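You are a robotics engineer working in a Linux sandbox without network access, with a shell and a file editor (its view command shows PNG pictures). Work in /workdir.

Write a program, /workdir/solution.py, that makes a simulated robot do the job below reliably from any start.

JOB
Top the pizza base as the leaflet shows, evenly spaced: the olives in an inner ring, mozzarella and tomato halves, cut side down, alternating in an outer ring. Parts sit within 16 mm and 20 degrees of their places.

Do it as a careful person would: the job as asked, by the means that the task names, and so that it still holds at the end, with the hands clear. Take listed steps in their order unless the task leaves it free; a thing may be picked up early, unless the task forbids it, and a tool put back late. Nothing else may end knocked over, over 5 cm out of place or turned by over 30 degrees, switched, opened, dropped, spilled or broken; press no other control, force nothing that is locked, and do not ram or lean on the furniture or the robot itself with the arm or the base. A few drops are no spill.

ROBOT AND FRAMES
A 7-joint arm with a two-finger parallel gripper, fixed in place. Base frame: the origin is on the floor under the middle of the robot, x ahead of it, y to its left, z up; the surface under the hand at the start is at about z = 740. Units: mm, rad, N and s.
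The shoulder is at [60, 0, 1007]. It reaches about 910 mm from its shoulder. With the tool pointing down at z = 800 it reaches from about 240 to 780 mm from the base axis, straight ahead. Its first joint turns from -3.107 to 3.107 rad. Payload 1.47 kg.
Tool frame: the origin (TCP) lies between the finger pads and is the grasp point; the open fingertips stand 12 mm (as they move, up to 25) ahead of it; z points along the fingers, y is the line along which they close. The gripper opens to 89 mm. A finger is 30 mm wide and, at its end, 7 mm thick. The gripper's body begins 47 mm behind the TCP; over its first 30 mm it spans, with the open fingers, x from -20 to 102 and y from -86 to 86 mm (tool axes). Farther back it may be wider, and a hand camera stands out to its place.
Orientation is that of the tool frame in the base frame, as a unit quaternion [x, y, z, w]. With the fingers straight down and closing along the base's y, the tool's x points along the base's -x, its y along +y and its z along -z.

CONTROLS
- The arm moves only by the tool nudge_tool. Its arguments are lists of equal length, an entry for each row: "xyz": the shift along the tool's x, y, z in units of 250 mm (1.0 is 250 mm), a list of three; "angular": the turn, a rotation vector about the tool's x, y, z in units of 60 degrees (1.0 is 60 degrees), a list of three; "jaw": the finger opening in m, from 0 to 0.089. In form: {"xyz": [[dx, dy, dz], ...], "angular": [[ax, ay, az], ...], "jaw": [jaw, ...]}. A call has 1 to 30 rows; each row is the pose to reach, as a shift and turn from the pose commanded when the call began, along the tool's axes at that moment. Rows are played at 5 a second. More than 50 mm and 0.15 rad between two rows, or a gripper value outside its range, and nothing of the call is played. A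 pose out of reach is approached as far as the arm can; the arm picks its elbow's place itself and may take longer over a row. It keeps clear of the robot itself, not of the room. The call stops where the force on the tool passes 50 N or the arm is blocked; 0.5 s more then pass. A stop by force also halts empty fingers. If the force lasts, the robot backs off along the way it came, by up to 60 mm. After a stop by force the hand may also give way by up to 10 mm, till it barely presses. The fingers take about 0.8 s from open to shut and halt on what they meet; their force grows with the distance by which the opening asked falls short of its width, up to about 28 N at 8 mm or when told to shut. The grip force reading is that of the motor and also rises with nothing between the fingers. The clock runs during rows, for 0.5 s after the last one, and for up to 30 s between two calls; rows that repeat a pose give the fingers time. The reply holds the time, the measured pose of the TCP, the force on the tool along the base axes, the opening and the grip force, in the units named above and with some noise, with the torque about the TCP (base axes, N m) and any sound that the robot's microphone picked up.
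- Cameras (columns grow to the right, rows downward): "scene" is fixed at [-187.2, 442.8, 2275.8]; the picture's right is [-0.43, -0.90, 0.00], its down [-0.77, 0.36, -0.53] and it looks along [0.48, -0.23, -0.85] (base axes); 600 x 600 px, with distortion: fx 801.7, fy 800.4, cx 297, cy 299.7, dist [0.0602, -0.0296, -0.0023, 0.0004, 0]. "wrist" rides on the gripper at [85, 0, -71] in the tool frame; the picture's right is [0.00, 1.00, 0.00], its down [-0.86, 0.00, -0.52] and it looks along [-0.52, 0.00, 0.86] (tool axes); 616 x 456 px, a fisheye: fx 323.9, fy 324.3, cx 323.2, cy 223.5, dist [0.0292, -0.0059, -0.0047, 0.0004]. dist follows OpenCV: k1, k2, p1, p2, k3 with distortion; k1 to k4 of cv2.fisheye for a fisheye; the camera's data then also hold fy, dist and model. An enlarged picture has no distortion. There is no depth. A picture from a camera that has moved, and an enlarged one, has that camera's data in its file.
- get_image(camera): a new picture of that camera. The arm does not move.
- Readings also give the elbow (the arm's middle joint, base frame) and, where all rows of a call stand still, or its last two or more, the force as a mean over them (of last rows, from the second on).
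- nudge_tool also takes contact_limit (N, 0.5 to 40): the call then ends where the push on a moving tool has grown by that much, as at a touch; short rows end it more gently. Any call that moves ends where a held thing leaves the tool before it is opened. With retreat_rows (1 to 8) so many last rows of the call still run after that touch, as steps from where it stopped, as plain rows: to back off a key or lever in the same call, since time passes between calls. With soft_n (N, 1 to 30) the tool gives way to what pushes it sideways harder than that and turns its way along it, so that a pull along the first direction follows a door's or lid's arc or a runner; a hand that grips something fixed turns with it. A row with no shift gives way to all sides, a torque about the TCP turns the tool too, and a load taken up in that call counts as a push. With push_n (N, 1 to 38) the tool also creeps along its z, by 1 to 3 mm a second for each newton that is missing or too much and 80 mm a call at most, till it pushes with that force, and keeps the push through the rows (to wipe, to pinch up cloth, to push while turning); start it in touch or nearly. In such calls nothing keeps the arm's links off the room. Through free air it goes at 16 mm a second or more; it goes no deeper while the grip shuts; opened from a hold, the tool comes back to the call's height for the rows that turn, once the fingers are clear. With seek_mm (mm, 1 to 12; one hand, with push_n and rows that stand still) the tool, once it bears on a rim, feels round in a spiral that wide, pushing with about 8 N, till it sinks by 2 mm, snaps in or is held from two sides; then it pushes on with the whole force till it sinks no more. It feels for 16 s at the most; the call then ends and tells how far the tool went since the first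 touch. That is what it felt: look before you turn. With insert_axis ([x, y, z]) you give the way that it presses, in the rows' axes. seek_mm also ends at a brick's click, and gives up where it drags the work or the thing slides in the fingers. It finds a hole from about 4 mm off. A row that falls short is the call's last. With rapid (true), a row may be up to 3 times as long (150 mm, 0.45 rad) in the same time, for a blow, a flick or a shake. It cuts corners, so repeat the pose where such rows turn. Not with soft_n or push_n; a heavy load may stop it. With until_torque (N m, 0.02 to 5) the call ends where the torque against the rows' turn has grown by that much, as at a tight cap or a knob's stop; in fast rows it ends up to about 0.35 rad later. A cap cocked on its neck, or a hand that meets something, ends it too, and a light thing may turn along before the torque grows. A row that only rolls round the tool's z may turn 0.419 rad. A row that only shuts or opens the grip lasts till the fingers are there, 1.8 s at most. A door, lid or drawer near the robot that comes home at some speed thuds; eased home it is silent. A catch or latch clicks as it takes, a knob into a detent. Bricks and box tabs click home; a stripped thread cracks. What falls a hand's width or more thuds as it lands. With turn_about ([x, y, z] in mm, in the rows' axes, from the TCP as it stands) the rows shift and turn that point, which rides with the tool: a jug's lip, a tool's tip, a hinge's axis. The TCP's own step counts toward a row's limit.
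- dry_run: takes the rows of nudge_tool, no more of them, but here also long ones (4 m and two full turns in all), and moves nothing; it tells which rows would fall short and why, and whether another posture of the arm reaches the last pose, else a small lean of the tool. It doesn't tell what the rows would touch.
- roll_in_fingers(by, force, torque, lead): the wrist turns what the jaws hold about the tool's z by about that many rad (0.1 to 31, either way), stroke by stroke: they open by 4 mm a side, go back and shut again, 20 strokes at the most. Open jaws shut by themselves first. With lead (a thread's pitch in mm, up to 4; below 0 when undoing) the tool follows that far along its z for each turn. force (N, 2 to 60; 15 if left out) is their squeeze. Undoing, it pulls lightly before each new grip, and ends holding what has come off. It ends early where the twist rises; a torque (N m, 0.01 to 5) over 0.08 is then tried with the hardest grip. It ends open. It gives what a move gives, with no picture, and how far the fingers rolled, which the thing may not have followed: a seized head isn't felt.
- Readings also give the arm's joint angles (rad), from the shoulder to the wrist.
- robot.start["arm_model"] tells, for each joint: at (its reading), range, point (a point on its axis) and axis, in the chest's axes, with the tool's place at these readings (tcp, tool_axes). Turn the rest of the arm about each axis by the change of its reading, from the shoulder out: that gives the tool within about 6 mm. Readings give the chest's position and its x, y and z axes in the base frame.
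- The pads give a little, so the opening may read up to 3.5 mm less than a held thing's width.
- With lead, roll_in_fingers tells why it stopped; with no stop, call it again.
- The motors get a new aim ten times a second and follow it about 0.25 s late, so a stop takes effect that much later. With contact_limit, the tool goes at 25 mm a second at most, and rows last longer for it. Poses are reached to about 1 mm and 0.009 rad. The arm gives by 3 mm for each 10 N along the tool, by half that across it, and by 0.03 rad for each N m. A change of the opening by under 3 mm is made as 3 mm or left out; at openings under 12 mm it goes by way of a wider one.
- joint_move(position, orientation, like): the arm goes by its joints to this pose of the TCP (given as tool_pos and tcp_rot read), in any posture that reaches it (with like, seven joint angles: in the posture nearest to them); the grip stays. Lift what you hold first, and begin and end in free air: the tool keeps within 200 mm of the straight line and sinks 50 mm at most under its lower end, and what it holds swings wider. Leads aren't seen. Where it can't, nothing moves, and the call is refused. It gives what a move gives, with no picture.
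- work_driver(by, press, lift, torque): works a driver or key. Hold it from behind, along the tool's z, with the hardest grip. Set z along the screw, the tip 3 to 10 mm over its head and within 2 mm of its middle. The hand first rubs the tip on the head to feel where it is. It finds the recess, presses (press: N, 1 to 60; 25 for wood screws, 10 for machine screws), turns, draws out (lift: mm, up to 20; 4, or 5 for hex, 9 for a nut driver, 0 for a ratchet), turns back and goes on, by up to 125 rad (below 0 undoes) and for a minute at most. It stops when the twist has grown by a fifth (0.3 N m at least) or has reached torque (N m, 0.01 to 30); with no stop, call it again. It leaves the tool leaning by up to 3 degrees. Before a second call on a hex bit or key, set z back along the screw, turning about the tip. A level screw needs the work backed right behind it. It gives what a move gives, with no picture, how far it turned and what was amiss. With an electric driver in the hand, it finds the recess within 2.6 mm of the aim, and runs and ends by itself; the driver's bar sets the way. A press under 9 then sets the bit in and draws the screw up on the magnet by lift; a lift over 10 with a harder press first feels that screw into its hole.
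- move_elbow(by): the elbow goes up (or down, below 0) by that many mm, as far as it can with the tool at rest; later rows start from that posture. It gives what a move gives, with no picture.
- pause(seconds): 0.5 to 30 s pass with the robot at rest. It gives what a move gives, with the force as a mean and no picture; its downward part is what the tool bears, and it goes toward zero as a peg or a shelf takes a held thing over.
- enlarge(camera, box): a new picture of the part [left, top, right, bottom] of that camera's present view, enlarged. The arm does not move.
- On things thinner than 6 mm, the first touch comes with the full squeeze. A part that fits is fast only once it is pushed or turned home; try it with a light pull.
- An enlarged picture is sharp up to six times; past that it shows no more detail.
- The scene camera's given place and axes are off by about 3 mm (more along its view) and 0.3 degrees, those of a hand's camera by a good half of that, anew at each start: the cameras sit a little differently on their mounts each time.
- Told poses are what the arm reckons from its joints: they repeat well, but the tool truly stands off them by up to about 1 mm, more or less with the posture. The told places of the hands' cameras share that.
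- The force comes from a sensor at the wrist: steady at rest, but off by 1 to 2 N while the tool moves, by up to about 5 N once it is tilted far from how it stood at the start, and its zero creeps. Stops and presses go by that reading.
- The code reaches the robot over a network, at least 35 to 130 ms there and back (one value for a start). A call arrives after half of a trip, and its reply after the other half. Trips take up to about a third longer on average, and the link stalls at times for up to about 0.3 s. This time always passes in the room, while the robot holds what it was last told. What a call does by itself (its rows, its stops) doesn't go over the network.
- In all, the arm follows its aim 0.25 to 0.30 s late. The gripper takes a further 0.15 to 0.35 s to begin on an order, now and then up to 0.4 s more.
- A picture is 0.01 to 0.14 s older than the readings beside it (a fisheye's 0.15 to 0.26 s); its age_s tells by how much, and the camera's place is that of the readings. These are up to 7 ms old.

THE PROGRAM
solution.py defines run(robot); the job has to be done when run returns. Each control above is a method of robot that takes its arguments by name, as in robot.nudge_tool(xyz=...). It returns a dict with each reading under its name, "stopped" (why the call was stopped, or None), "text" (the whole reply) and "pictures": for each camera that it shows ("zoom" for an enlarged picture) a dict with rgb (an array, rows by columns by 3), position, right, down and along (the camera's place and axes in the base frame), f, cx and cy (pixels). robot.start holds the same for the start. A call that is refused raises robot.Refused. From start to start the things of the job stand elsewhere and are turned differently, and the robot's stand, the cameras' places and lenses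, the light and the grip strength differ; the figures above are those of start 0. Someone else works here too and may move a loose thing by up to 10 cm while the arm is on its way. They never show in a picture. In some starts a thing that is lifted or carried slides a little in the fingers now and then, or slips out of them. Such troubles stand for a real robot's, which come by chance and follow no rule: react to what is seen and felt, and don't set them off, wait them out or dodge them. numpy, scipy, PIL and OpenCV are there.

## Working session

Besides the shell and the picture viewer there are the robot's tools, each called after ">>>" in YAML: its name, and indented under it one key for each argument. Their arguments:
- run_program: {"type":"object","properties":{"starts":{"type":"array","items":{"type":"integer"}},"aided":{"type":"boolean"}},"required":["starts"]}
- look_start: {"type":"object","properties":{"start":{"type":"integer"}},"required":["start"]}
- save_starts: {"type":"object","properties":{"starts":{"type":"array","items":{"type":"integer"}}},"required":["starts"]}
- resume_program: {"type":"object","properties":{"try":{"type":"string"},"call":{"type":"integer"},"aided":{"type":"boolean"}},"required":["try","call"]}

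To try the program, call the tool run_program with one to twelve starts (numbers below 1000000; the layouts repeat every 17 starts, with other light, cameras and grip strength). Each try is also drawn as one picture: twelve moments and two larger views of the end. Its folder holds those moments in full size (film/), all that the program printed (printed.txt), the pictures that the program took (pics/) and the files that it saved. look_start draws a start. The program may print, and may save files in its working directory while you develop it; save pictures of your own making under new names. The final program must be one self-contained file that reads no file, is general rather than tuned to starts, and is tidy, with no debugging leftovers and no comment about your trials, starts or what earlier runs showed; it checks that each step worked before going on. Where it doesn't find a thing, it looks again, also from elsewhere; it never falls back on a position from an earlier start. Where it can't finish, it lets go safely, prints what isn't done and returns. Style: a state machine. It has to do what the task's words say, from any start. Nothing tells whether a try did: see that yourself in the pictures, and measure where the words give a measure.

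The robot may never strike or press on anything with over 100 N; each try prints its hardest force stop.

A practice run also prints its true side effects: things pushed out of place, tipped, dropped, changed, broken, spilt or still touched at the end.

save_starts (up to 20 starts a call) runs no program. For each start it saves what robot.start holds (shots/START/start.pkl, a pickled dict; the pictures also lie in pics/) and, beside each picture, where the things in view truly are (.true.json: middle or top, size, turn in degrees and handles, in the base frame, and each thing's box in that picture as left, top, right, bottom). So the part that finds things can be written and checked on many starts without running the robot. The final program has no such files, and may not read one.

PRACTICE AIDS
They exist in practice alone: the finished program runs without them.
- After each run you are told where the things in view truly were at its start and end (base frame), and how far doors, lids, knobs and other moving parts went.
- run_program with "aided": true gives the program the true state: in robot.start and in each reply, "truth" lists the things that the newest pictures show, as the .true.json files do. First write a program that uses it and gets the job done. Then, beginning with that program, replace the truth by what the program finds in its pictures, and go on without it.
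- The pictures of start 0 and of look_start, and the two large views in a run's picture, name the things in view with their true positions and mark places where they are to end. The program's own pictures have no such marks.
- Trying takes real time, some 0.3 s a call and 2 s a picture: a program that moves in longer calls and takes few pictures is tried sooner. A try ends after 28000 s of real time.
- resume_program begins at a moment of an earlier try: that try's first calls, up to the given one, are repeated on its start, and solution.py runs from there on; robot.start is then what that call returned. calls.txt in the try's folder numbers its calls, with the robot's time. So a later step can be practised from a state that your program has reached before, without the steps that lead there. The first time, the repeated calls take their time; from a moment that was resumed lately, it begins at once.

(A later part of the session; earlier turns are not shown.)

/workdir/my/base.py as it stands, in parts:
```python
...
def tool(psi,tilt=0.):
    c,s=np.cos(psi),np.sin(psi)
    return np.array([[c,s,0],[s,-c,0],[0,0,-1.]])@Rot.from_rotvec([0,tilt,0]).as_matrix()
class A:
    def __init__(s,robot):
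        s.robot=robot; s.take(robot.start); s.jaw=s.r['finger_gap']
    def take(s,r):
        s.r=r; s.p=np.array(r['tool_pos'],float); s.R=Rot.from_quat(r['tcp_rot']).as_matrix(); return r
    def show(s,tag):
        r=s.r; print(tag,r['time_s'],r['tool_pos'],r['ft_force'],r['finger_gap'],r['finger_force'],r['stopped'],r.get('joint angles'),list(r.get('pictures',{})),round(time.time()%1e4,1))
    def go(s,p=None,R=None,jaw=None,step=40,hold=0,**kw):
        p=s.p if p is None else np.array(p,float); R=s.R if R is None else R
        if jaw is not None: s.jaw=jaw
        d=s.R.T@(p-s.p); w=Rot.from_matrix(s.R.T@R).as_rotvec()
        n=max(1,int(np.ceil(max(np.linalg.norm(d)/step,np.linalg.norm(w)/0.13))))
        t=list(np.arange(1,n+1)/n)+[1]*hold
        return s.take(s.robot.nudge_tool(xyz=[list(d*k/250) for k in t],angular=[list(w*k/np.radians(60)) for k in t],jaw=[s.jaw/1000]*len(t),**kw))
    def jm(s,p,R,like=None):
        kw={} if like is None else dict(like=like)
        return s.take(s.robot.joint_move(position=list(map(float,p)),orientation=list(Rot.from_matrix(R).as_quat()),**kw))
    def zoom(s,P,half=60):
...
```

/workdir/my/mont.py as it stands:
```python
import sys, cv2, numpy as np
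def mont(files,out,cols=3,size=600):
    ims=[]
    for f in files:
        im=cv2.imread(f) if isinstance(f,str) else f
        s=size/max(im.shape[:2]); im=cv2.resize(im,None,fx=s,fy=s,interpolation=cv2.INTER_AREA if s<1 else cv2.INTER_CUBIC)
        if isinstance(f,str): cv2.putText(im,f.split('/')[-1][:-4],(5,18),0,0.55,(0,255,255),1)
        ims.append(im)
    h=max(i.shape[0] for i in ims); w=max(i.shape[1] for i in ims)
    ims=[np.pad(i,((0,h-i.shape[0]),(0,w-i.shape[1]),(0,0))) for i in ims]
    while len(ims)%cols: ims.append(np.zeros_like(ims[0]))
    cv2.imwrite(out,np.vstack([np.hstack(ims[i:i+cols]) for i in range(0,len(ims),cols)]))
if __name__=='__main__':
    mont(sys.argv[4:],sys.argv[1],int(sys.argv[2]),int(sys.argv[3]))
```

View /workdir/my/a.png

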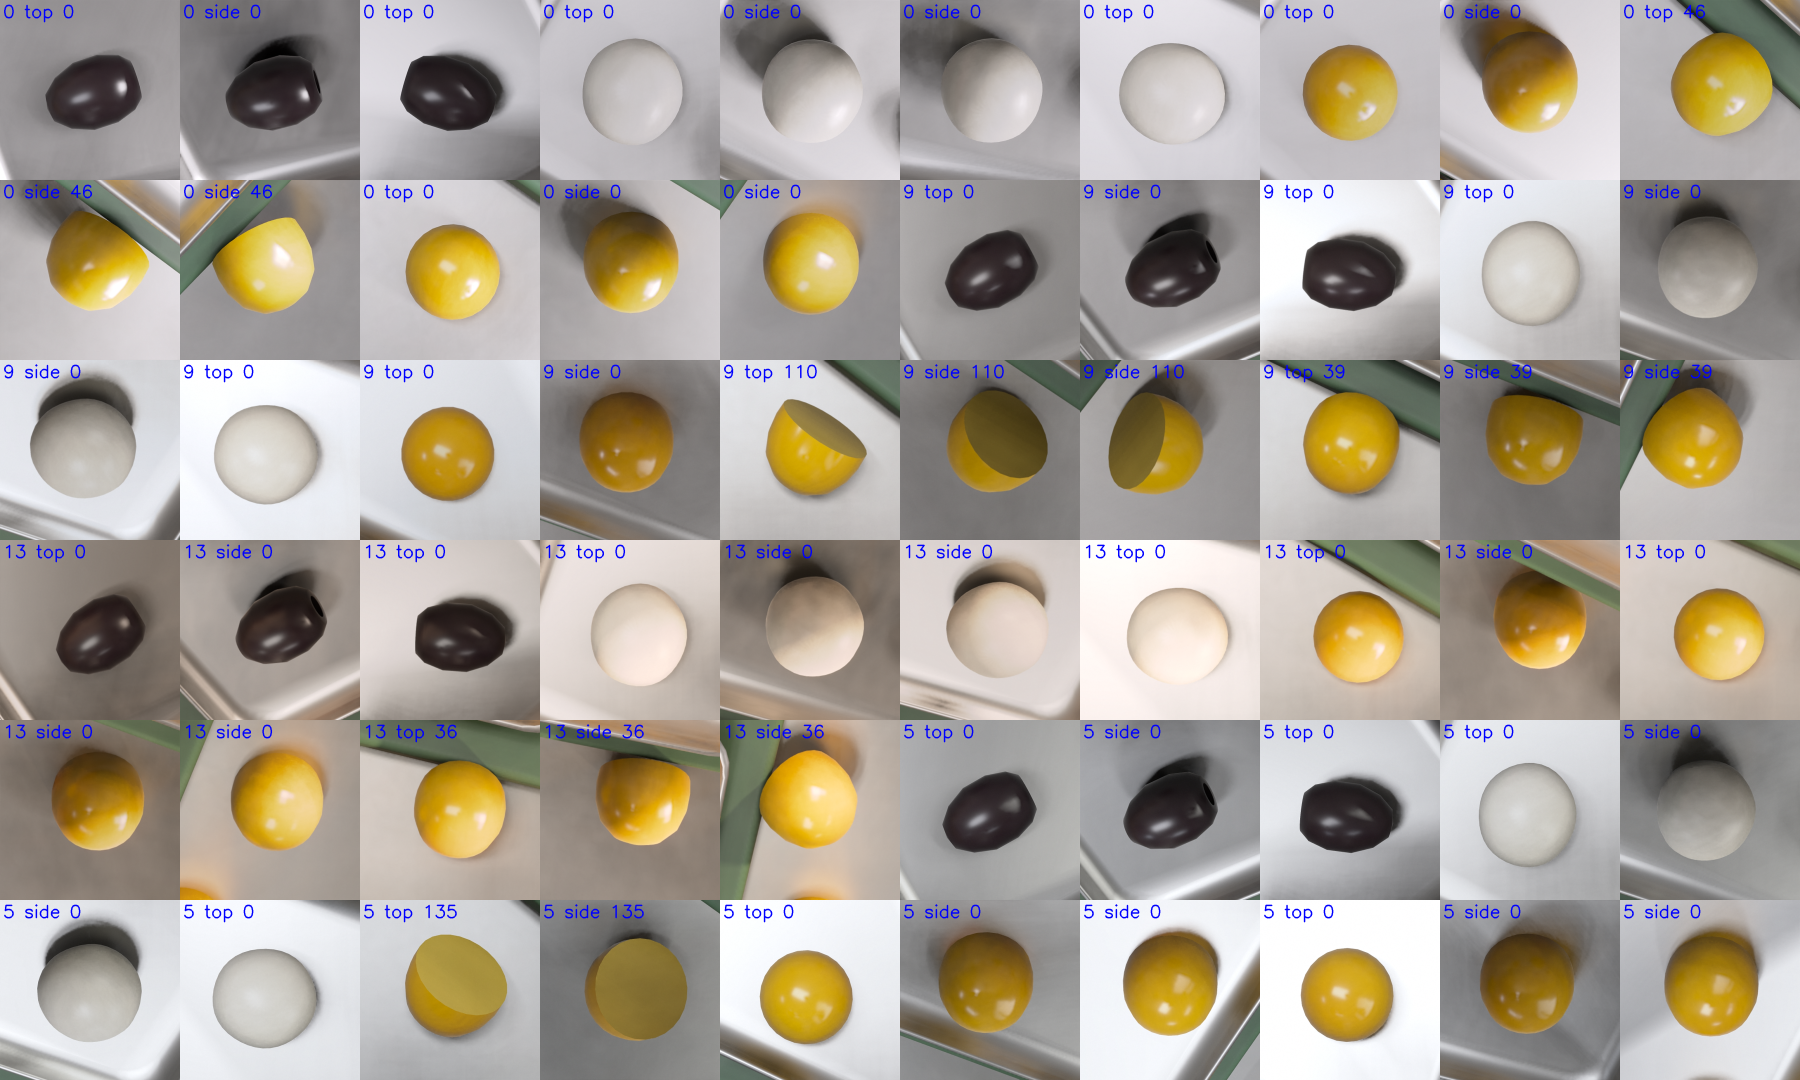

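View /workdir/my/b.png

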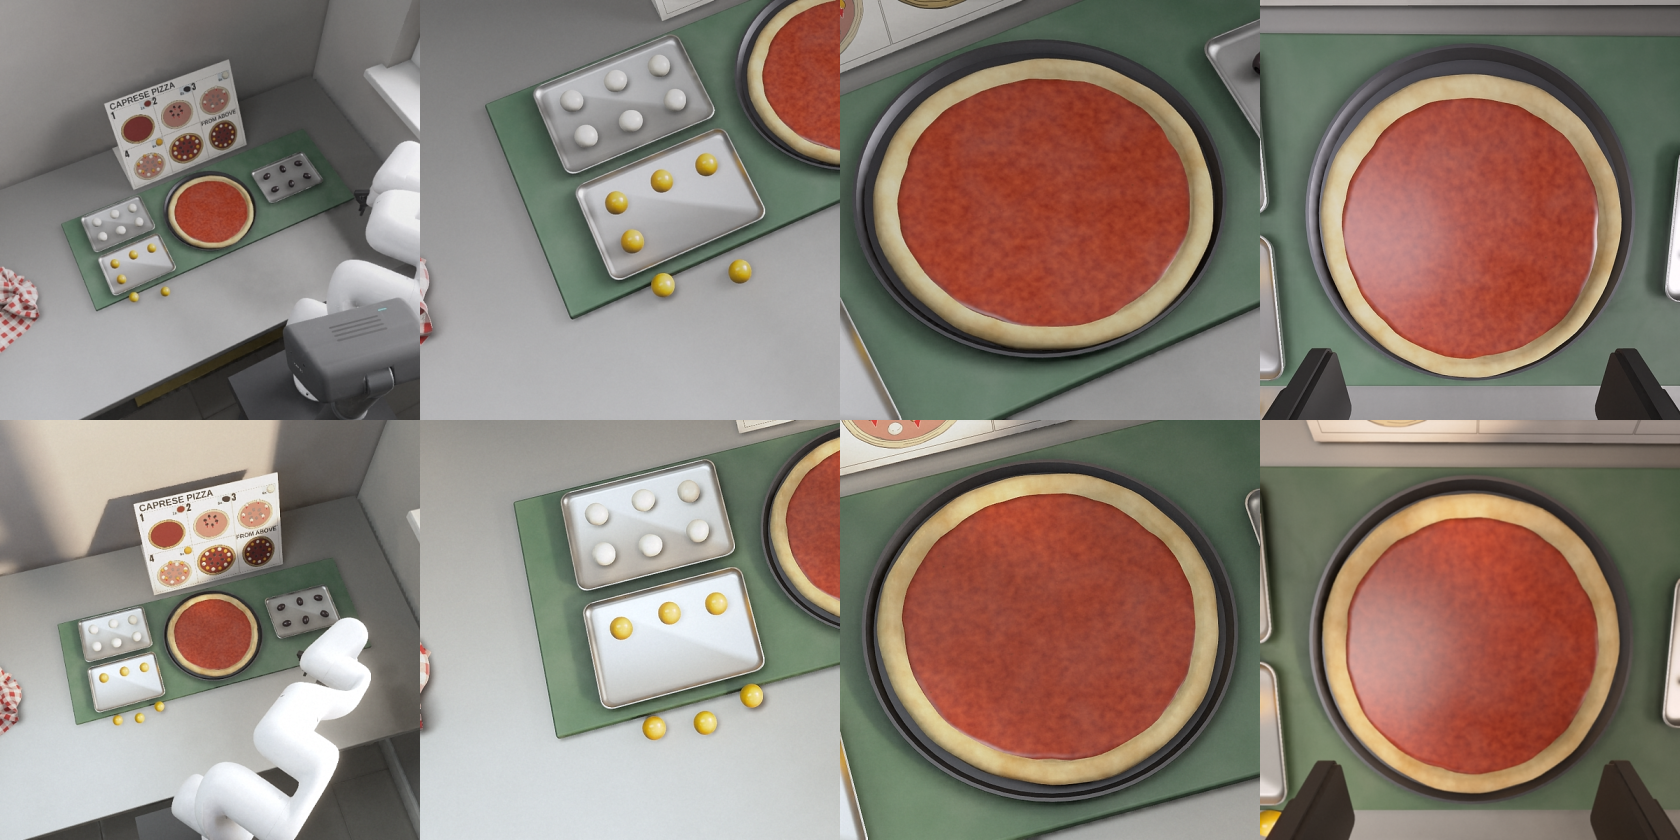

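```bash
cd /workdir; cat my/base.py > solution.py; cat >> solution.py <<'EOF'
def proj(pic,P):
    v=np.array([pic['right'],pic['down'],pic['along']])@(np.array(P)-pic['position'])
    th=np.arctan2(np.hypot(v[0],v[1]),v[2]); th=th*(1+pic['dist'][0]*th*th); return np.array([pic['cx'],pic['cy']])+pic['f']*th*v[:2]/np.hypot(v[0],v[1])
def run(robot):
    a=A(robot); D=np.radians; log=[]
    def show(t):
        r=a.r; print(t,r['tool_pos'],r['ft_force'],r['finger_gap'],r['finger_force'],(r['stopped'] or '')[:30],r['joint angles'],r['elbow'])
    def zoom(P,rad=25):
        pic=dict(robot.start['pictures']['wrist'])
        R0=Rot.from_quat(robot.start['tcp_rot']).as_matrix(); M=a.R@R0.T
        pic['position']=a.p+M@(pic['position']-robot.start['tool_pos'])
        for k in ('right','down','along'): pic[k]=M@pic[k]
        u=proj(pic,P); h=rad*pic['f']/np.linalg.norm(np.array(P)-pic['position'])
        H,W=pic['rgb'].shape[:2]; u=np.clip(u,[h,h],[W-h,H-h])
        return robot.enlarge(camera='wrist',box=[int(u[0]-h),int(u[1]-h),int(u[0]+h),int(u[1]+h)])['pictures']['zoom']
    def view(P,psi,off,dist,tilt):
        R=tool(psi,tilt); cam=np.array(P)+dist*np.array([np.cos(psi)*np.sin(off),np.sin(psi)*np.sin(off),np.cos(off)])
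        p=cam-R@np.array([85,0,-70.5]); a.go(p,R)
    a.jm([450,-100,900],tool(0),[0,0,0,1.5,0,1.3,0])
    def pick(P,psi,w,floor):
        R=tool(D(psi)); a.go([P[0],P[1],850],R,jaw=w+12); a.go([P[0],P[1],floor+60],R); a.go([P[0],P[1],floor+27.5],R,step=10)
        a.go(jaw=w+1.5,hold=1); a.go(jaw=w-2.2,hold=2); show('grip'); a.go([P[0],P[1],850],R)
    def put(x,y,psi,tilt,z,w):
        R=tool(D(psi),D(tilt)); a.go([x,y,850],tool(D(psi))); a.go([x,y,850],R); show('tilted'); a.go([x,y,z+8],R,step=15); show('low'); a.go([x,y,z-2],R,step=1,contact_limit=2); show('touch')
        robot.get_image(camera='scene')
        a.go(jaw=w+14,hold=2); a.go([x,y,850],R); a.go([x,y,850],tool(D(psi)))
    pick([411,145],90,26,740); put(370,0,90,70,762,26)
    view([370,15,751],D(90),0,150,D(22)); log.append(('t1',zoom([370,15,751],40)))
    a.go([370,0,850],tool(D(0)))
    for P,psi,w,name in (([651,212],-23,28,'m'),([577,-289],-90,19,'o'),([504,209],0,26,'t')):
        pick(P,psi,w,758); x,y=380,{'m':-120,'o':-220,'t':-320}[name]; put(x,y,0,0,767,w)
        C=[x,y,750]
        for ps,off,dist,tl in ((0,0,150,22),(0,35,180,3),(-60,35,180,3),(60,35,180,3),(60,55,200,-5),(-60,55,200,-5)):
            a.go([a.p[0],a.p[1],850],tool(D(ps))); view(C,D(ps),D(off),dist,D(tl)); log.append((name,C,zoom(C)))
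        a.go([a.p[0],a.p[1],850],tool(0))
    a.go([400,100,850],tool(D(90)),jaw=89); a.go([340,60,775],tool(D(90),D(-15))); 
    robot.get_image(camera='wrist')
    for name,y in (('m',-120),('o',-220),('t',-320)):
        a.go([370,y+150,850],tool(D(90))); a.go([380,y+150,800],tool(D(90),D(-15))); show('low view'); log.append((name,[380,y,750],zoom([380,y,750],30)))
    a.go([370,0,900],tool(D(90)))
    pickle.dump(log,open('log.pkl','wb'))
EOF
```

```text
(no output)
```

>>> run_program:
  starts: [2]

```text
start 2: the program ran to its end; ended at 187 s after 130 calls; force stops 0; side effects: none; picture: runs/008_start2/film.png
truly, at the start (base frame, mm): pizza base middle [605.0, -70.0, 764.0], turned -90.0 degrees; black olive middle [577.0, -289.0, 767.0], turned -90.0 degrees; black olive middle [573.0, -348.0, 767.0], turned -23.0 degrees; black olive middle [577.0, -409.0, 767.0], turned 44.0 degrees; black olive middle [633.0, -291.0, 767.0], turned 111.0 degrees; black olive middle [637.0, -352.0, 767.0], turned 178.0 degrees; black olive middle [634.0, -409.0, 767.0], turned -115.0 degrees; mozzarella ball middle [655.0, 270.0, 769.0], turned -90.0 degrees; mozzarella ball middle [651.0, 212.0, 769.0], turned -23.0 degrees; mozzarella ball middle [655.0, 151.0, 769.0], turned 44.0 degrees; mozzarella ball middle [711.0, 269.0, 769.0], turned 111.0 degrees; mozzarella ball middle [715.0, 208.0, 769.0], turned 178.0 degrees; mozzarella ball middle [711.0, 151.0, 769.0], turned -115.0 degrees; cherry tomato half middle [504.0, 209.0, 768.0], turned 101.0 degrees; cherry tomato half middle [431.0, 229.0, 756.0], turned 24.0 degrees; cherry tomato half middle [411.0, 145.0, 750.0], turned -133.0 degrees
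truly, at the end (base frame, mm): pizza base middle [605.0, -70.0, 764.0], turned -90.0 degrees; black olive middle [379.0, -221.0, 749.0], turned 0.0 degrees; black olive middle [573.0, -348.0, 767.0], turned -23.0 degrees; black olive middle [577.0, -409.0, 767.0], turned 44.0 degrees; black olive middle [633.0, -291.0, 767.0], turned 111.0 degrees; black olive middle [637.0, -352.0, 767.0], turned 178.0 degrees; black olive middle [634.0, -409.0, 767.0], turned -115.0 degrees; mozzarella ball middle [655.0, 270.0, 769.0], turned -90.0 degrees; mozzarella ball middle [380.0, -121.0, 751.0], turned 0.0 degrees; mozzarella ball middle [655.0, 151.0, 769.0], turned 44.0 degrees; mozzarella ball middle [711.0, 269.0, 769.0], turned 111.0 degrees; mozzarella ball middle [715.0, 208.0, 769.0], turned 178.0 degrees; mozzarella ball middle [711.0, 151.0, 769.0], turned -115.0 degrees; cherry tomato half middle [380.0, -321.0, 750.0], turned 102.0 degrees; cherry tomato half middle [431.0, 229.0, 756.0], turned 24.0 degrees; cherry tomato half middle [370.0, 28.0, 750.0], turned -128.0 degrees
1.138] [145.1, 25.9, 1291.3]
tilted [371.1, -0.5, 850.9] [-0.2, 0.1, 0.2] 25.5 3.3  [-0.028, 0.337, -0.618, 2.391, 0.962, 1.648, -2.875] [196.0, -34.0, 1269.2]
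low [368.7, 0.6, 769.2] [-0.3, -0.4, 0.5] 25.5 3.6  [-0.099, 0.611, -0.513, 2.32, 1.061, 1.606, -3.044] [261.9, -45.9, 1221.1]
touch [369.8, -0.0, 763.4] [-0.2, -0.2, 1.0] 25.5 3.8 stopped in row 8: the force on [-0.105, 0.632, -0.504, 2.309, 1.068, 1.602, -3.051] [265.8, -47.0, 1215.9]
grip [650.2, 211.8, 784.1] [0.0, 0.1, 0.3] 27.2 2.9  [0.127, 0.764, 0.284, 1.508, -0.251, 0.906, 0.897] [296.0, 45.0, 1182.9]
tilted [380.9, -120.5, 850.4] [0.0, 0.0, 0.0] 27.2 2.8  [-0.415, -0.234, 0.058, 2.655, 0.019, 0.721, -0.37] [45.9, 8.9, 1303.9]
low [379.6, -119.4, 774.2] [-0.2, 0.0, -0.5] 27.2 2.5  [-0.412, 0.0, 0.054, 2.712, -0.002, 0.433, -0.363] [109.1, -18.0, 1300.1]
touch [380.5, -120.7, 766.0] [-0.1, -0.1, 0.2] 27.2 2.3 stopped in row 10: the force o [-0.412, 0.033, 0.052, 2.709, -0.005, 0.401, -0.354] [117.9, -22.0, 1298.1]
grip [577.8, -289.4, 784.8] [0.1, -0.1, 0.3] 18.5 2.0  [-0.489, 0.63, -0.024, 1.705, 0.023, 0.801, 1.042] [248.9, -102.2, 1213.1]
tilted [380.1, -220.7, 850.5] [0.1, 0.0, -0.1] 18.5 2.4  [-0.661, -0.082, 0.058, 2.501, 0.01, 0.723, -0.609] [83.9, -15.2, 1303.1]
low [380.2, -219.5, 774.8] [-0.3, -0.3, 0.1] 18.5 2.3  [-0.653, 0.122, 0.049, 2.546, -0.007, 0.473, -0.593] [130.9, -50.9, 1291.1]
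touch [380.4, -220.3, 767.1] [0.0, -0.4, 0.3] 18.5 2.4 stopped in row 10: the force o [-0.649, 0.147, 0.045, 2.552, -0.026, 0.44, -0.588] [136.8, -54.9, 1289.0]
grip [503.4, 208.7, 785.0] [-0.3, -0.2, 0.2] 26.0 4.0  [-0.129, 0.421, 0.578, 2.15, -0.374, 0.665, 0.705] [222.0, 8.0, 1256.0]
tilted [379.4, -320.1, 850.0] [-0.3, 0.0, -0.1] 26.0 4.8  [-0.808, 0.112, 0.023, 2.271, -0.005, 0.761, -0.777] [120.1, -61.0, 1292.0]
low [380.8, -320.0, 774.8] [-0.3, -0.1, 0.3] 26.0 4.7  [-0.899, 0.286, 0.112, 2.311, -0.051, 0.546, -0.75] [147.0, -99.9, 1273.1]
touch [379.9, -319.9, 766.8] [-0.1, -0.1, 0.3] 26.0 4.4 stopped in row 10: the force o [-0.892, 0.305, 0.103, 2.311, -0.065, 0.529, -0.738] [151.0, -103.7, 1271.1]
low view [380.5, 30.0, 800.3] [-0.2, -0.1, -0.1] 88.8 0.0  [-0.693, -0.18, 0.934, 2.723, -0.194, 0.6, -1.18] [70.0, 46.1, 1301.0]
low view [380.8, -69.8, 800.0] [0.0, 0.3, 0.1] 88.8 0.0  [-0.775, -0.175, 0.686, 2.772, -0.312, 0.497, -1.388] [75.9, 30.8, 1303.1]
low view [380.3, -169.2, 799.6] [-0.1, -0.1, -0.3] 88.8 0.1  [-0.838, -0.059, 0.421, 2.695, -0.525, 0.454, -1.517] [95.9, -8.0, 1302.0]
```

```bash
cd /workdir; head -2 runs/008_start2/printed.txt; python3 - <<'EOF'
import pickle,sys,cv2,glob
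sys.path.insert(0,'my')
from mont import mont
log=pickle.load(open('runs/008_start2/log.pkl','rb'))
mont([log[i][-1]['rgb'][:,:,::-1].copy() for i in (0,1,5,6,19,7,11,20,17,21)],'my/a.png',5,300)
mont([sorted(glob.glob('runs/008_start2/pics/*scene.png'))[1],sorted(glob.glob('runs/008_start2/pics/*wrist.png'))[-1]],'my/b.png',2,600)
EOF
```

```text
grip [410.9, 144.3, 767.2] [-0.3, 0.2, 0.4] 25.5 3.0  [0.183, 0.126, 0.197, 2.581, -0.058, 0.438, -1.138] [145.1, 25.9, 1291.3]
tilted [371.1, -0.5, 850.9] [-0.2, 0.1, 0.2] 25.5 3.3  [-0.028, 0.337, -0.618, 2.391, 0.962, 1.648, -2.875] [196.0, -34.0, 1269.2]
```

View /workdir/my/a.png

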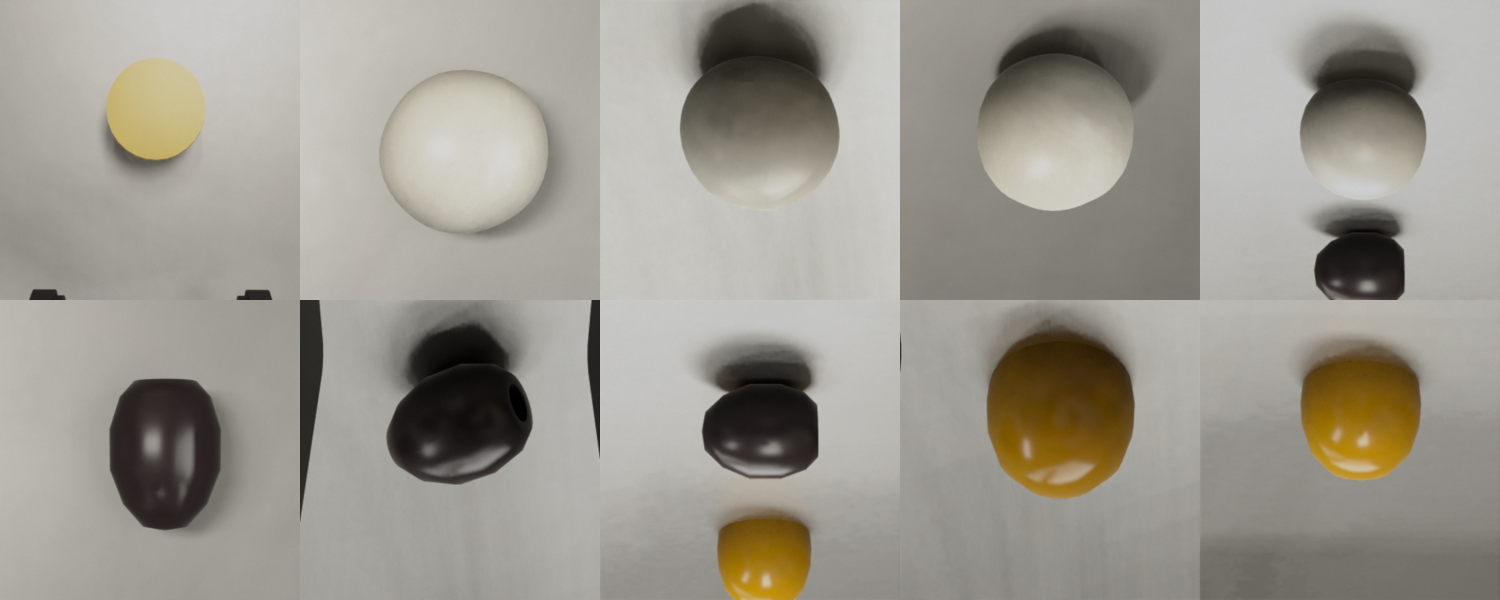

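View /workdir/my/b.png

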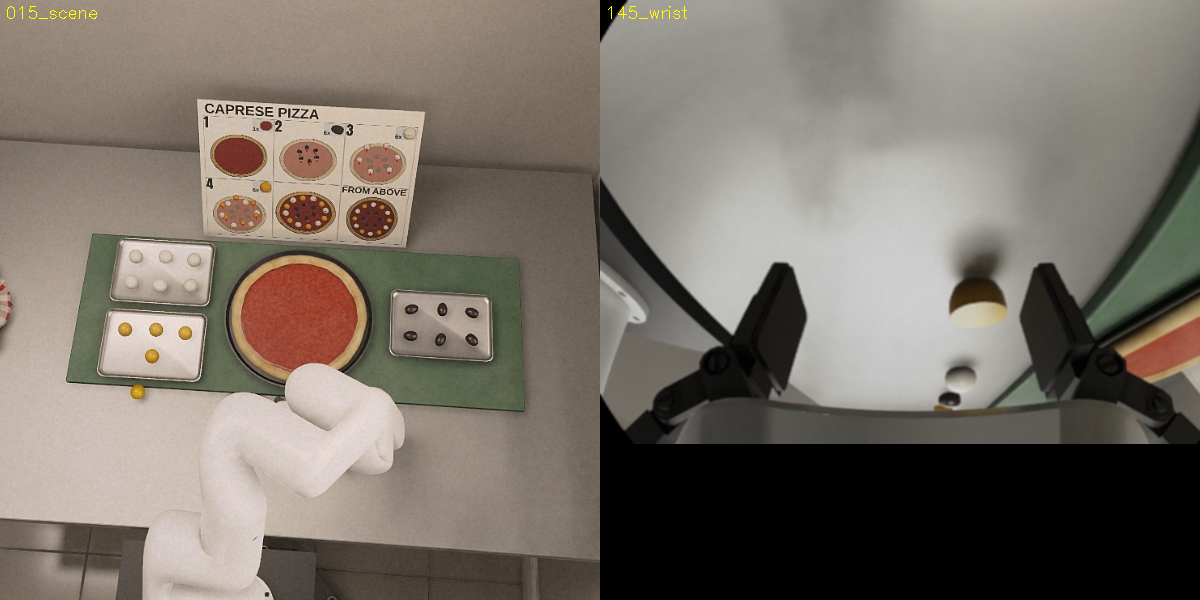

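```bash
cd /workdir; cat my/base.py > solution.py; cat >> solution.py <<'EOF'
def run(robot):
    a=A(robot); D=np.radians
    a.jm([450,-100,900],tool(0),[0,0,0,1.5,0,1.3,0])
    a.go([350,-50,850],tool(D(90)),jaw=34)
    for tl in (0,-25,-30,-35,-40,-45,45,65,70,75,80):
        R=tool(D(90),D(tl)); z=740+25.3*np.cos(D(tl))+15*abs(np.sin(D(tl)))
        a.go([350,-50,830],tool(D(90))); a.go([350,-50,830],R); a.go([350,-50,z+35],R,step=5,contact_limit=4)
        a.go([350,-50,z-4],R,step=1.5,contact_limit=2); print(tl,round(a.p[2]-z,1),(a.r['stopped'] or '')[:50],a.r['joint angles'])
        a.go([350,-50,830],R)
    a.go([350,-50,850],tool(D(90)))
    r=robot.dry_run(xyz=[[0,0,0],[0,0,0],[3,0,0]],angular=[[0,0,-1],[0,0,-2],[0,0,-2]],jaw=[.03]*3); print(r)
    r=robot.dry_run(xyz=[[0,0,0]],angular=[[0,0,-1]],jaw=[.03]); print(r)
EOF
cat > my/prof.py <<'EOF'
import pickle,cv2,numpy as np,sys
sys.path.insert(0,'my')
from scipy import ndimage as ndi
def ray(p,u):
    d=np.array(p['along'])+(u[0]-p['cx'])/p['f']*np.array(p['right'])+(u[1]-p['cy'])/p['f']*np.array(p['down']); return d/np.linalg.norm(d)
def tri(obs):
    A=np.zeros((3,3));b=np.zeros(3)
    for s,u in obs:
        p=pickle.load(open(f'shots/{s}/start.pkl','rb'))['pictures']['scene']
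        K=np.array([[p['f'],0,p['cx']],[0,p['fy'],p['cy']],[0,0,1]]); v=cv2.undistortPoints(np.array([[u]],float),K,p['dist'],P=K)[0,0]
        d=ray(p,v); M=np.eye(3)-np.outer(d,d); A+=M; b+=M@p['position']
    return np.round(np.linalg.solve(A,b))
print('top left',tri([(2,(198,99)),(5,(98,131)),(7,(108,179)),(4,(295,65)),(15,(322,72))]))
print('top right',tri([(2,(425,112)),(5,(315,45)),(7,(284,59)),(4,(526,155)),(15,(541,174))]))
print('foot left',tri([(2,(203,235)),(5,(152,257)),(7,(179,296)),(4,(264,202)),(15,(283,206))]))
print('foot right',tri([(2,(407,247)),(5,(343,178)),(7,(330,184)),(4,(461,285)),(15,(473,302))]))
w=cv2.imread('runs/003_start2/pics/002_zoom.png')
EOF
python3 my/prof.py; cat >> my/leaf.py <<'EOF'
print('outer ring axes')
for k in range(12):
    c=np.array([400+220*np.cos(a[k]),400-220*np.sin(a[k])]); d=np.hypot(*(np.mgrid[:800,:800]-c[::-1,None,None]))
    m=ndi.binary_fill_holes(ndi.binary_closing((g>60)&(d<44),iterations=4)); l,n=ndi.label(m); y,x=np.nonzero(l==l[int(c[1]),int(c[0])])
    ev,V=np.linalg.eigh(np.cov(x,-y)); print(k*30,round(np.degrees(np.arctan(V[1,1]/V[0,1]))),np.round(4*np.sqrt(ev)*s,1))
m=ndi.binary_fill_holes(ndi.binary_closing((r>1.9*g),iterations=3)); m=ndi.binary_opening(m,iterations=6); l,n=ndi.label(m); m=l==l[400,400]
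th=np.radians(np.arange(360)); rr=np.arange(230,310,.5)
P=ndi.map_coordinates(m.astype(float),[400-np.outer(np.sin(th),rr),400+np.outer(np.cos(th),rr)],order=1)
rad=(230+P.sum(1)*.5)*s; F=np.fft.rfft(rad)/180; print(rad.mean(),[(k,round(abs(F[k]),2),round(np.degrees(np.angle(F[k])))) for k in range(1,14)])
for st in (0,9,13,5):
    import pickle
    T,log=pickle.load(open(f'runs/007_start{st}/log.pkl','rb')); p=log[6][2]; c=np.array(T[0]['centre']);c[2]=766
    rr=np.arange(90,125,.25); tb=th-np.pi/2
    X=c+np.stack([np.outer(np.cos(tb),rr),np.outer(np.sin(tb),rr),np.zeros((360,len(rr)))],-1)-p['position']
    u=p['cx']+p['f']*(X@p['right'])/(X@p['along']); v=p['cy']+p['f']*(X@p['down'])/(X@p['along'])
    I=cv2.remap(p['rgb'].astype(np.float32),u.astype(np.float32),v.astype(np.float32),1)
    q=np.log((I[...,1]+5)/(I[...,0]+5)); e=ndi.gaussian_filter(q,(0.7,2),order=(0,1)); rad=rr[e.argmax(1)]; F=np.fft.rfft(rad)/180
    print(st,rad.mean().round(1),' '.join('%d:%.2f/%d'%(k,abs(F[k]),np.degrees(np.angle(F[k]))) for k in range(1,14)))
EOF
python3 my/leaf.py | tail -18 | sed 's/np.float64//g'
```

```text
top left [990. 146. 925.]
top right [ 993. -302.  921.]
foot left [830. 147. 652.]
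foot right [ 835. -303.  639.]
outer ring axes
0 -49 [25.6 26. ]
30 -45 [27.2 29.4]
60 -40 [25.7 26. ]
90 11 [27.7 29. ]
120 -49 [25.7 26. ]
150 84 [27.6 29.1]
180 -49 [25.7 26.1]
210 -45 [27.3 29.4]
240 -46 [25.7 26. ]
270 8 [27.6 29. ]
300 -47 [25.6 26. ]
330 87 [27.5 29.1]
111.8657274274887 [(1, (0.26), -144), (2, (0.38), 92), (3, (0.21), -144), (4, (0.11), -127), (5, (1.16), -8), (6, (0.1), -120), (7, (0.1), 73), (8, (0.31), -92), (9, (0.11), -99), (10, (0.15), -139), (11, (0.08), 38), (12, (0.11), -22), (13, (0.61), 123)]
0 115.3 1:1.52/175 2:0.63/-161 3:0.83/-126 4:0.58/-157 5:1.00/-169 6:0.27/-139 7:0.41/-108 8:0.34/139 9:0.11/154 10:0.19/177 11:0.14/127 12:0.30/124 13:0.51/147
9 114.6 1:1.04/-65 2:0.33/-156 3:0.81/-125 4:0.39/-109 5:0.63/-27 6:0.30/-90 7:0.53/-51 8:0.40/-78 9:0.15/-28 10:0.05/-96 11:0.07/61 12:0.14/5 13:0.50/118
13 113.1 1:0.46/-147 2:0.21/176 3:0.69/-130 4:0.22/-126 5:0.51/-12 6:0.16/-133 7:0.35/-56 8:0.28/-108 9:0.02/175 10:0.15/-177 11:0.08/110 12:0.07/9 13:0.52/115
5 114.7 1:0.97/162 2:0.10/-159 3:0.61/-119 4:0.20/-85 5:0.67/-9 6:0.15/-66 7:0.46/-38 8:0.27/-71 9:0.13/14 10:0.03/137 11:0.13/62 12:0.13/34 13:0.52/117
```

>>> run_program:
  starts: [2]

```text
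start 2: the program ran to its end; ended at 145 s after 60 calls; force stops 0; side effects: none; picture: runs/009_start2/film.png
truly, at the start (base frame, mm): pizza base middle [605.0, -70.0, 764.0], turned -90.0 degrees; black olive middle [577.0, -289.0, 767.0], turned -90.0 degrees; black olive middle [573.0, -348.0, 767.0], turned -23.0 degrees; black olive middle [577.0, -409.0, 767.0], turned 44.0 degrees; black olive middle [633.0, -291.0, 767.0], turned 111.0 degrees; black olive middle [637.0, -352.0, 767.0], turned 178.0 degrees; black olive middle [634.0, -409.0, 767.0], turned -115.0 degrees; mozzarella ball middle [655.0, 270.0, 769.0], turned -90.0 degrees; mozzarella ball middle [651.0, 212.0, 769.0], turned -23.0 degrees; mozzarella ball middle [655.0, 151.0, 769.0], turned 44.0 degrees; mozzarella ball middle [711.0, 269.0, 769.0], turned 111.0 degrees; mozzarella ball middle [715.0, 208.0, 769.0], turned 178.0 degrees; mozzarella ball middle [711.0, 151.0, 769.0], turned -115.0 degrees; cherry tomato half middle [504.0, 209.0, 768.0], turned 101.0 degrees; cherry tomato half middle [431.0, 229.0, 756.0], turned 24.0 degrees; cherry tomato half middle [411.0, 145.0, 750.0], turned -133.0 degrees
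truly, at the end (base frame, mm): pizza base middle [605.0, -70.0, 764.0], turned -90.0 degrees; black olive middle [577.0, -289.0, 767.0], turned -90.0 degrees; black olive middle [573.0, -348.0, 767.0], turned -23.0 degrees; black olive middle [577.0, -409.0, 767.0], turned 44.0 degrees; black olive middle [633.0, -291.0, 767.0], turned 111.0 degrees; black olive middle [637.0, -352.0, 767.0], turned 178.0 degrees; black olive middle [634.0, -409.0, 767.0], turned -115.0 degrees; mozzarella ball middle [655.0, 270.0, 769.0], turned -90.0 degrees; mozzarella ball middle [651.0, 212.0, 769.0], turned -23.0 degrees; mozzarella ball middle [655.0, 151.0, 769.0], turned 44.0 degrees; mozzarella ball middle [711.0, 269.0, 769.0], turned 111.0 degrees; mozzarella ball middle [715.0, 208.0, 769.0], turned 178.0 degrees; mozzarella ball middle [711.0, 151.0, 769.0], turned -115.0 degrees; cherry tomato half middle [504.0, 209.0, 768.0], turned 101.0 degrees; cherry tomato half middle [431.0, 229.0, 756.0], turned 24.0 degrees; cherry tomato half middle [411.0, 145.0, 750.0], turned -133.0 degrees
0 -0.9 stopped in row 26: the force on the tool changed b [0.021, -0.101, -0.208, 2.876, -0.056, 0.363, -1.705]
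-25 -0.7 stopped in row 26: the force on the tool changed b [-0.194, -0.058, 0.216, 2.806, -0.846, 0.578, -0.785]
-30 -0.8 stopped in row 26: the force on the tool changed b [-0.18, -0.028, 0.269, 2.786, -0.935, 0.66, -0.653]
-35 -0.9 stopped in row 26: the force on the tool changed b [-0.162, 0.016, 0.312, 2.756, -0.984, 0.75, -0.555]
-40 -0.6 stopped in row 26: the force on the tool changed b [-0.141, 0.073, 0.358, 2.719, -1.025, 0.857, -0.463]
-45 -0.8 stopped in row 26: the force on the tool changed b [-0.106, 0.14, 0.389, 2.684, -1.066, 0.967, -0.368]
45 -0.9 stopped in row 26: the force on the tool changed b [0.101, 0.295, -0.684, 2.515, 0.899, 1.166, -2.882]
65 -0.4 stopped in row 26: the force on the tool changed b [-0.162, 0.6, -0.567, 2.299, 0.956, 1.567, -3.063]
70 0.8 stopped in row 26: the force on the tool changed b [-0.309, 0.641, -0.44, 2.25, 0.922, 1.606, -3.063]
75 10.5 stopped in row 18: the force on the tool changed b [-0.401, 0.668, -0.374, 2.213, 0.901, 1.667, -3.058]
80 20.9 stopped in row 12: the force on the tool changed b [-0.459, 0.714, -0.337, 2.169, 0.885, 1.749, -3.06]
{'stopped': None, 'text': 'would fall short: row 3 (row 3: joint 1 at its end (1 is at the shoulder); short by 244.0 mm and 0.0 rad; no clear posture reaches the last pose from here; it does with the tool turned by [0.506, -0.14, 0.0] rad about the base axes)', 'would fall short': 'row 3 (row 3: joint 1 at its end (1 is at the shoulder); short by 244.0 mm and 0.0 rad; no clear posture reaches the last pose from here; it does with the tool turned by [0.506, -0.14, 0.0] rad about the base axes)', 'pictures': {}}
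{'stopped': None, 'text': 'every row is in reach', 'every row is in reach': '', 'pictures': {}}
```

```bash
cd /workdir; cat > my/prof.py <<'EOF'
import pickle,cv2,numpy as np,sys
sys.path.insert(0,'my')
from scipy import ndimage as ndi
from scipy.optimize import least_squares
from scipy.spatial.transform import Rotation as Rot
def ray(p,u):
    d=np.array(p['along'])+(u[0]-p['cx'])/p['f']*np.array(p['right'])+(u[1]-p['cy'])/p['f']*np.array(p['down']); return d/np.linalg.norm(d)
for s,us in ((2,[(198,99),(425,112),(203,235),(407,247)]),(5,[(98,131),(315,45),(152,257),(343,178)]),(4,[(295,65),(526,155),(264,202),(461,285)]),(0,[(149,148),(328,85),(191,271),(347,210)]),(6,[(108,210),(241,87),(187,321),(298,197)])):
    p=pickle.load(open(f'shots/{s}/start.pkl','rb'))['pictures']['scene']
    K=np.array([[p['f'],0,p['cx']],[0,p['fy'],p['cy']],[0,0,1]]); d=[ray(p,cv2.undistortPoints(np.array([[u]],float),K,p['dist'],P=K)[0,0]) for u in us]
    at=lambda d,z:p['position']+d*(z-p['position'][2])/d[2]
    f=[at(k,742) for k in d[2:]]; w=np.linalg.norm(f[0]-f[1])
    z=min(np.arange(750,1200),key=lambda z:abs(np.linalg.norm(at(d[0],z)-at(d[1],z))-w))
    print(s,np.round(f).tolist(),np.round([at(k,z) for k in d[:2]]).tolist())
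def proj(p,X):
    X=X-p['position']; z=X@p['along']; return np.stack([p['cx']+p['f']*(X@p['right'])/z,p['cy']+p['f']*(X@p['down'])/z],-1)
def contour(p,C,r0,r1):
    I=np.log(p['rgb'].astype(np.float32)+12); s=p['f']/np.linalg.norm(np.array(C)-p['position']); c=proj(p,np.array(C,float))
    th=np.arange(180)*np.pi/90; rr=np.arange(r0*s,r1*s,.5)
    P=cv2.remap(I,(c[0]+np.outer(np.cos(th),rr)).astype(np.float32),(c[1]+np.outer(np.sin(th),rr)).astype(np.float32),1,borderMode=cv2.BORDER_REPLICATE)
    E=np.sqrt(np.linalg.norm(ndi.gaussian_filter(P,(0,2.5,0),order=(0,1,0)),axis=2)); E=np.vstack([E]*3)
    n=len(rr); T=-0.0006*(np.arange(n)[:,None]-np.arange(n))**2; acc=E[0]; back=[]
    for e in E[1:]:
        M=acc[None]+T; back.append(M.argmax(1)); acc=M.max(1)+e
    k=[acc.argmax()]
    for b in back[::-1]: k.append(b[k[-1]])
    k=np.array(k[::-1][180:360]); return c+rr[k][:,None]*np.c_[np.cos(th),np.sin(th)]
log=pickle.load(open('runs/008_start2/log.pkl','rb'))
ims=[]
az=np.arange(48)*np.pi/24
def fit(name,zs,r0,model,extra):
    L=[l for l in log if l[0]==name]; cs=[contour(l[2],l[1],6.5,18) for l in L]
    def sil(x,i):
        U=proj(L[i][2],model(x[2*len(L)+3:],zs)+L[i][1]+x[:3]).astype(np.float32)+x[3+2*i:5+2*i].astype(np.float32); return U
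    def res(x):
        out=[x[3:3+2*len(L)]*0.02]
        for i,c in enumerate(cs):
            U=proj(L[i][2],model(x[2*len(L)+3:],zs)+L[i][1]+x[:3])+x[3+2*i:5+2*i]; h=U[cv2.convexHull(U.astype(np.float32),returnPoints=False)[:,0]]
            e=np.roll(h,-1,0)-h; n=np.c_[e[:,1],-e[:,0]]/(np.linalg.norm(e,axis=1)[:,None]+1e-9); n*=np.sign(((h-h.mean(0))*n).sum(1))[:,None]
            out.append((c@n.T-(h*n).sum(1)).max(1))
        return np.concatenate(out)
    r=least_squares(res,np.r_[np.zeros(3+2*len(L)),r0,extra],loss='cauchy',f_scale=1,diff_step=None,x_scale=1,max_nfev=60)
    print(name,np.round(r.x[:3],1),np.round(r.x[3+2*len(L):],2),np.median(abs(r.fun)))
    for i in (0,2,4,6):
        im=L[i][2]['rgb'][:,:,::-1].copy(); cv2.polylines(im,[cv2.convexHull(sil(r.x,i)).round().astype(int)],1,(0,0,255),1)
        for q in cs[i][::3]: cv2.circle(im,tuple(q.round().astype(int)),1,(255,0,0),-1)
        ims.append(im[100:500,100:500])
def lathe(x,zs,n=None):
    n=len(zs); r=x[:n]; z=np.array(zs,float)+np.r_[0,x[n:2*n-2],0]; return np.stack([np.outer(r,np.cos(az)),np.outer(r,np.sin(az)),z[:,None]+0*az],-1).reshape(-1,3)
fit('t',[-10,-5,1.5,7,10],[12.3,13,11.5,7,2],lathe,np.zeros(3))
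fit('o',[-12.5,-9,-3,3,9,12.5],[2,6,9.5,9.5,7.5,5],lambda x,zs:lathe(x,zs)[:,[2,0,1]],np.zeros(4))
def moz(x,zs):
    n=len(zs); r=x[:n]; k=1+x[n]*np.cos(2*az)+x[n+1]*np.sin(2*az)+x[n+2]*np.cos(3*az)+x[n+3]*np.sin(3*az)+x[n+4]*np.cos(4*az)+x[n+5]*np.sin(4*az)
    return np.stack([np.outer(r,k*np.cos(az)),np.outer(r,k*np.sin(az)),np.array(zs)[:,None]+0*az],-1).reshape(-1,3)
fit('m',[-11,-8,-5,-2,1,4,7,9.5,11],[10,12.8,14,14.4,14,12.8,10.5,7,3],moz,np.zeros(6))
from mont import mont
mont(ims,'my/a.png',6,300)
EOF
python3 my/prof.py
```

```text
2 [[775.0, 141.0, 742.0], [775.0, -283.0, 742.0]] [[938.0, 141.0, 982.0], [937.0, -282.0, 982.0]]
5 [[800.0, 189.0, 742.0], [799.0, -239.0, 742.0]] [[957.0, 185.0, 987.0], [959.0, -244.0, 987.0]]
4 [[785.0, 114.0, 742.0], [784.0, -304.0, 742.0]] [[929.0, 112.0, 1009.0], [929.0, -307.0, 1009.0]]
0 [[854.0, 219.0, 742.0], [858.0, -188.0, 742.0]] [[953.0, 232.0, 1060.0], [958.0, -175.0, 1060.0]]
6 [[782.0, 73.0, 742.0], [795.0, -348.0, 742.0]] [[933.0, 80.0, 1002.0], [941.0, -341.0, 1002.0]]
t [0.4 0.9 0.7] [13.68 12.91 11.01  7.86  0.    1.38 -3.91 -2.83] 2.1727565760461687
o [-1.9  0.8 -4.4] [  3.36   3.98   9.79   7.44   9.76   6.37  -3.25   0.79 -11.28  -3.46] 0.4642846478210174
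m [ 0.4 -0.9 -2.1] [ 8.040e+00  1.255e+01  1.393e+01  1.441e+01  1.426e+01  1.325e+01
  1.122e+01  7.920e+00 -4.320e+00 -2.000e-02 -1.000e-02  0.000e+00
 -0.000e+00  0.000e+00  0.000e+00] 0.6626286851904695
```

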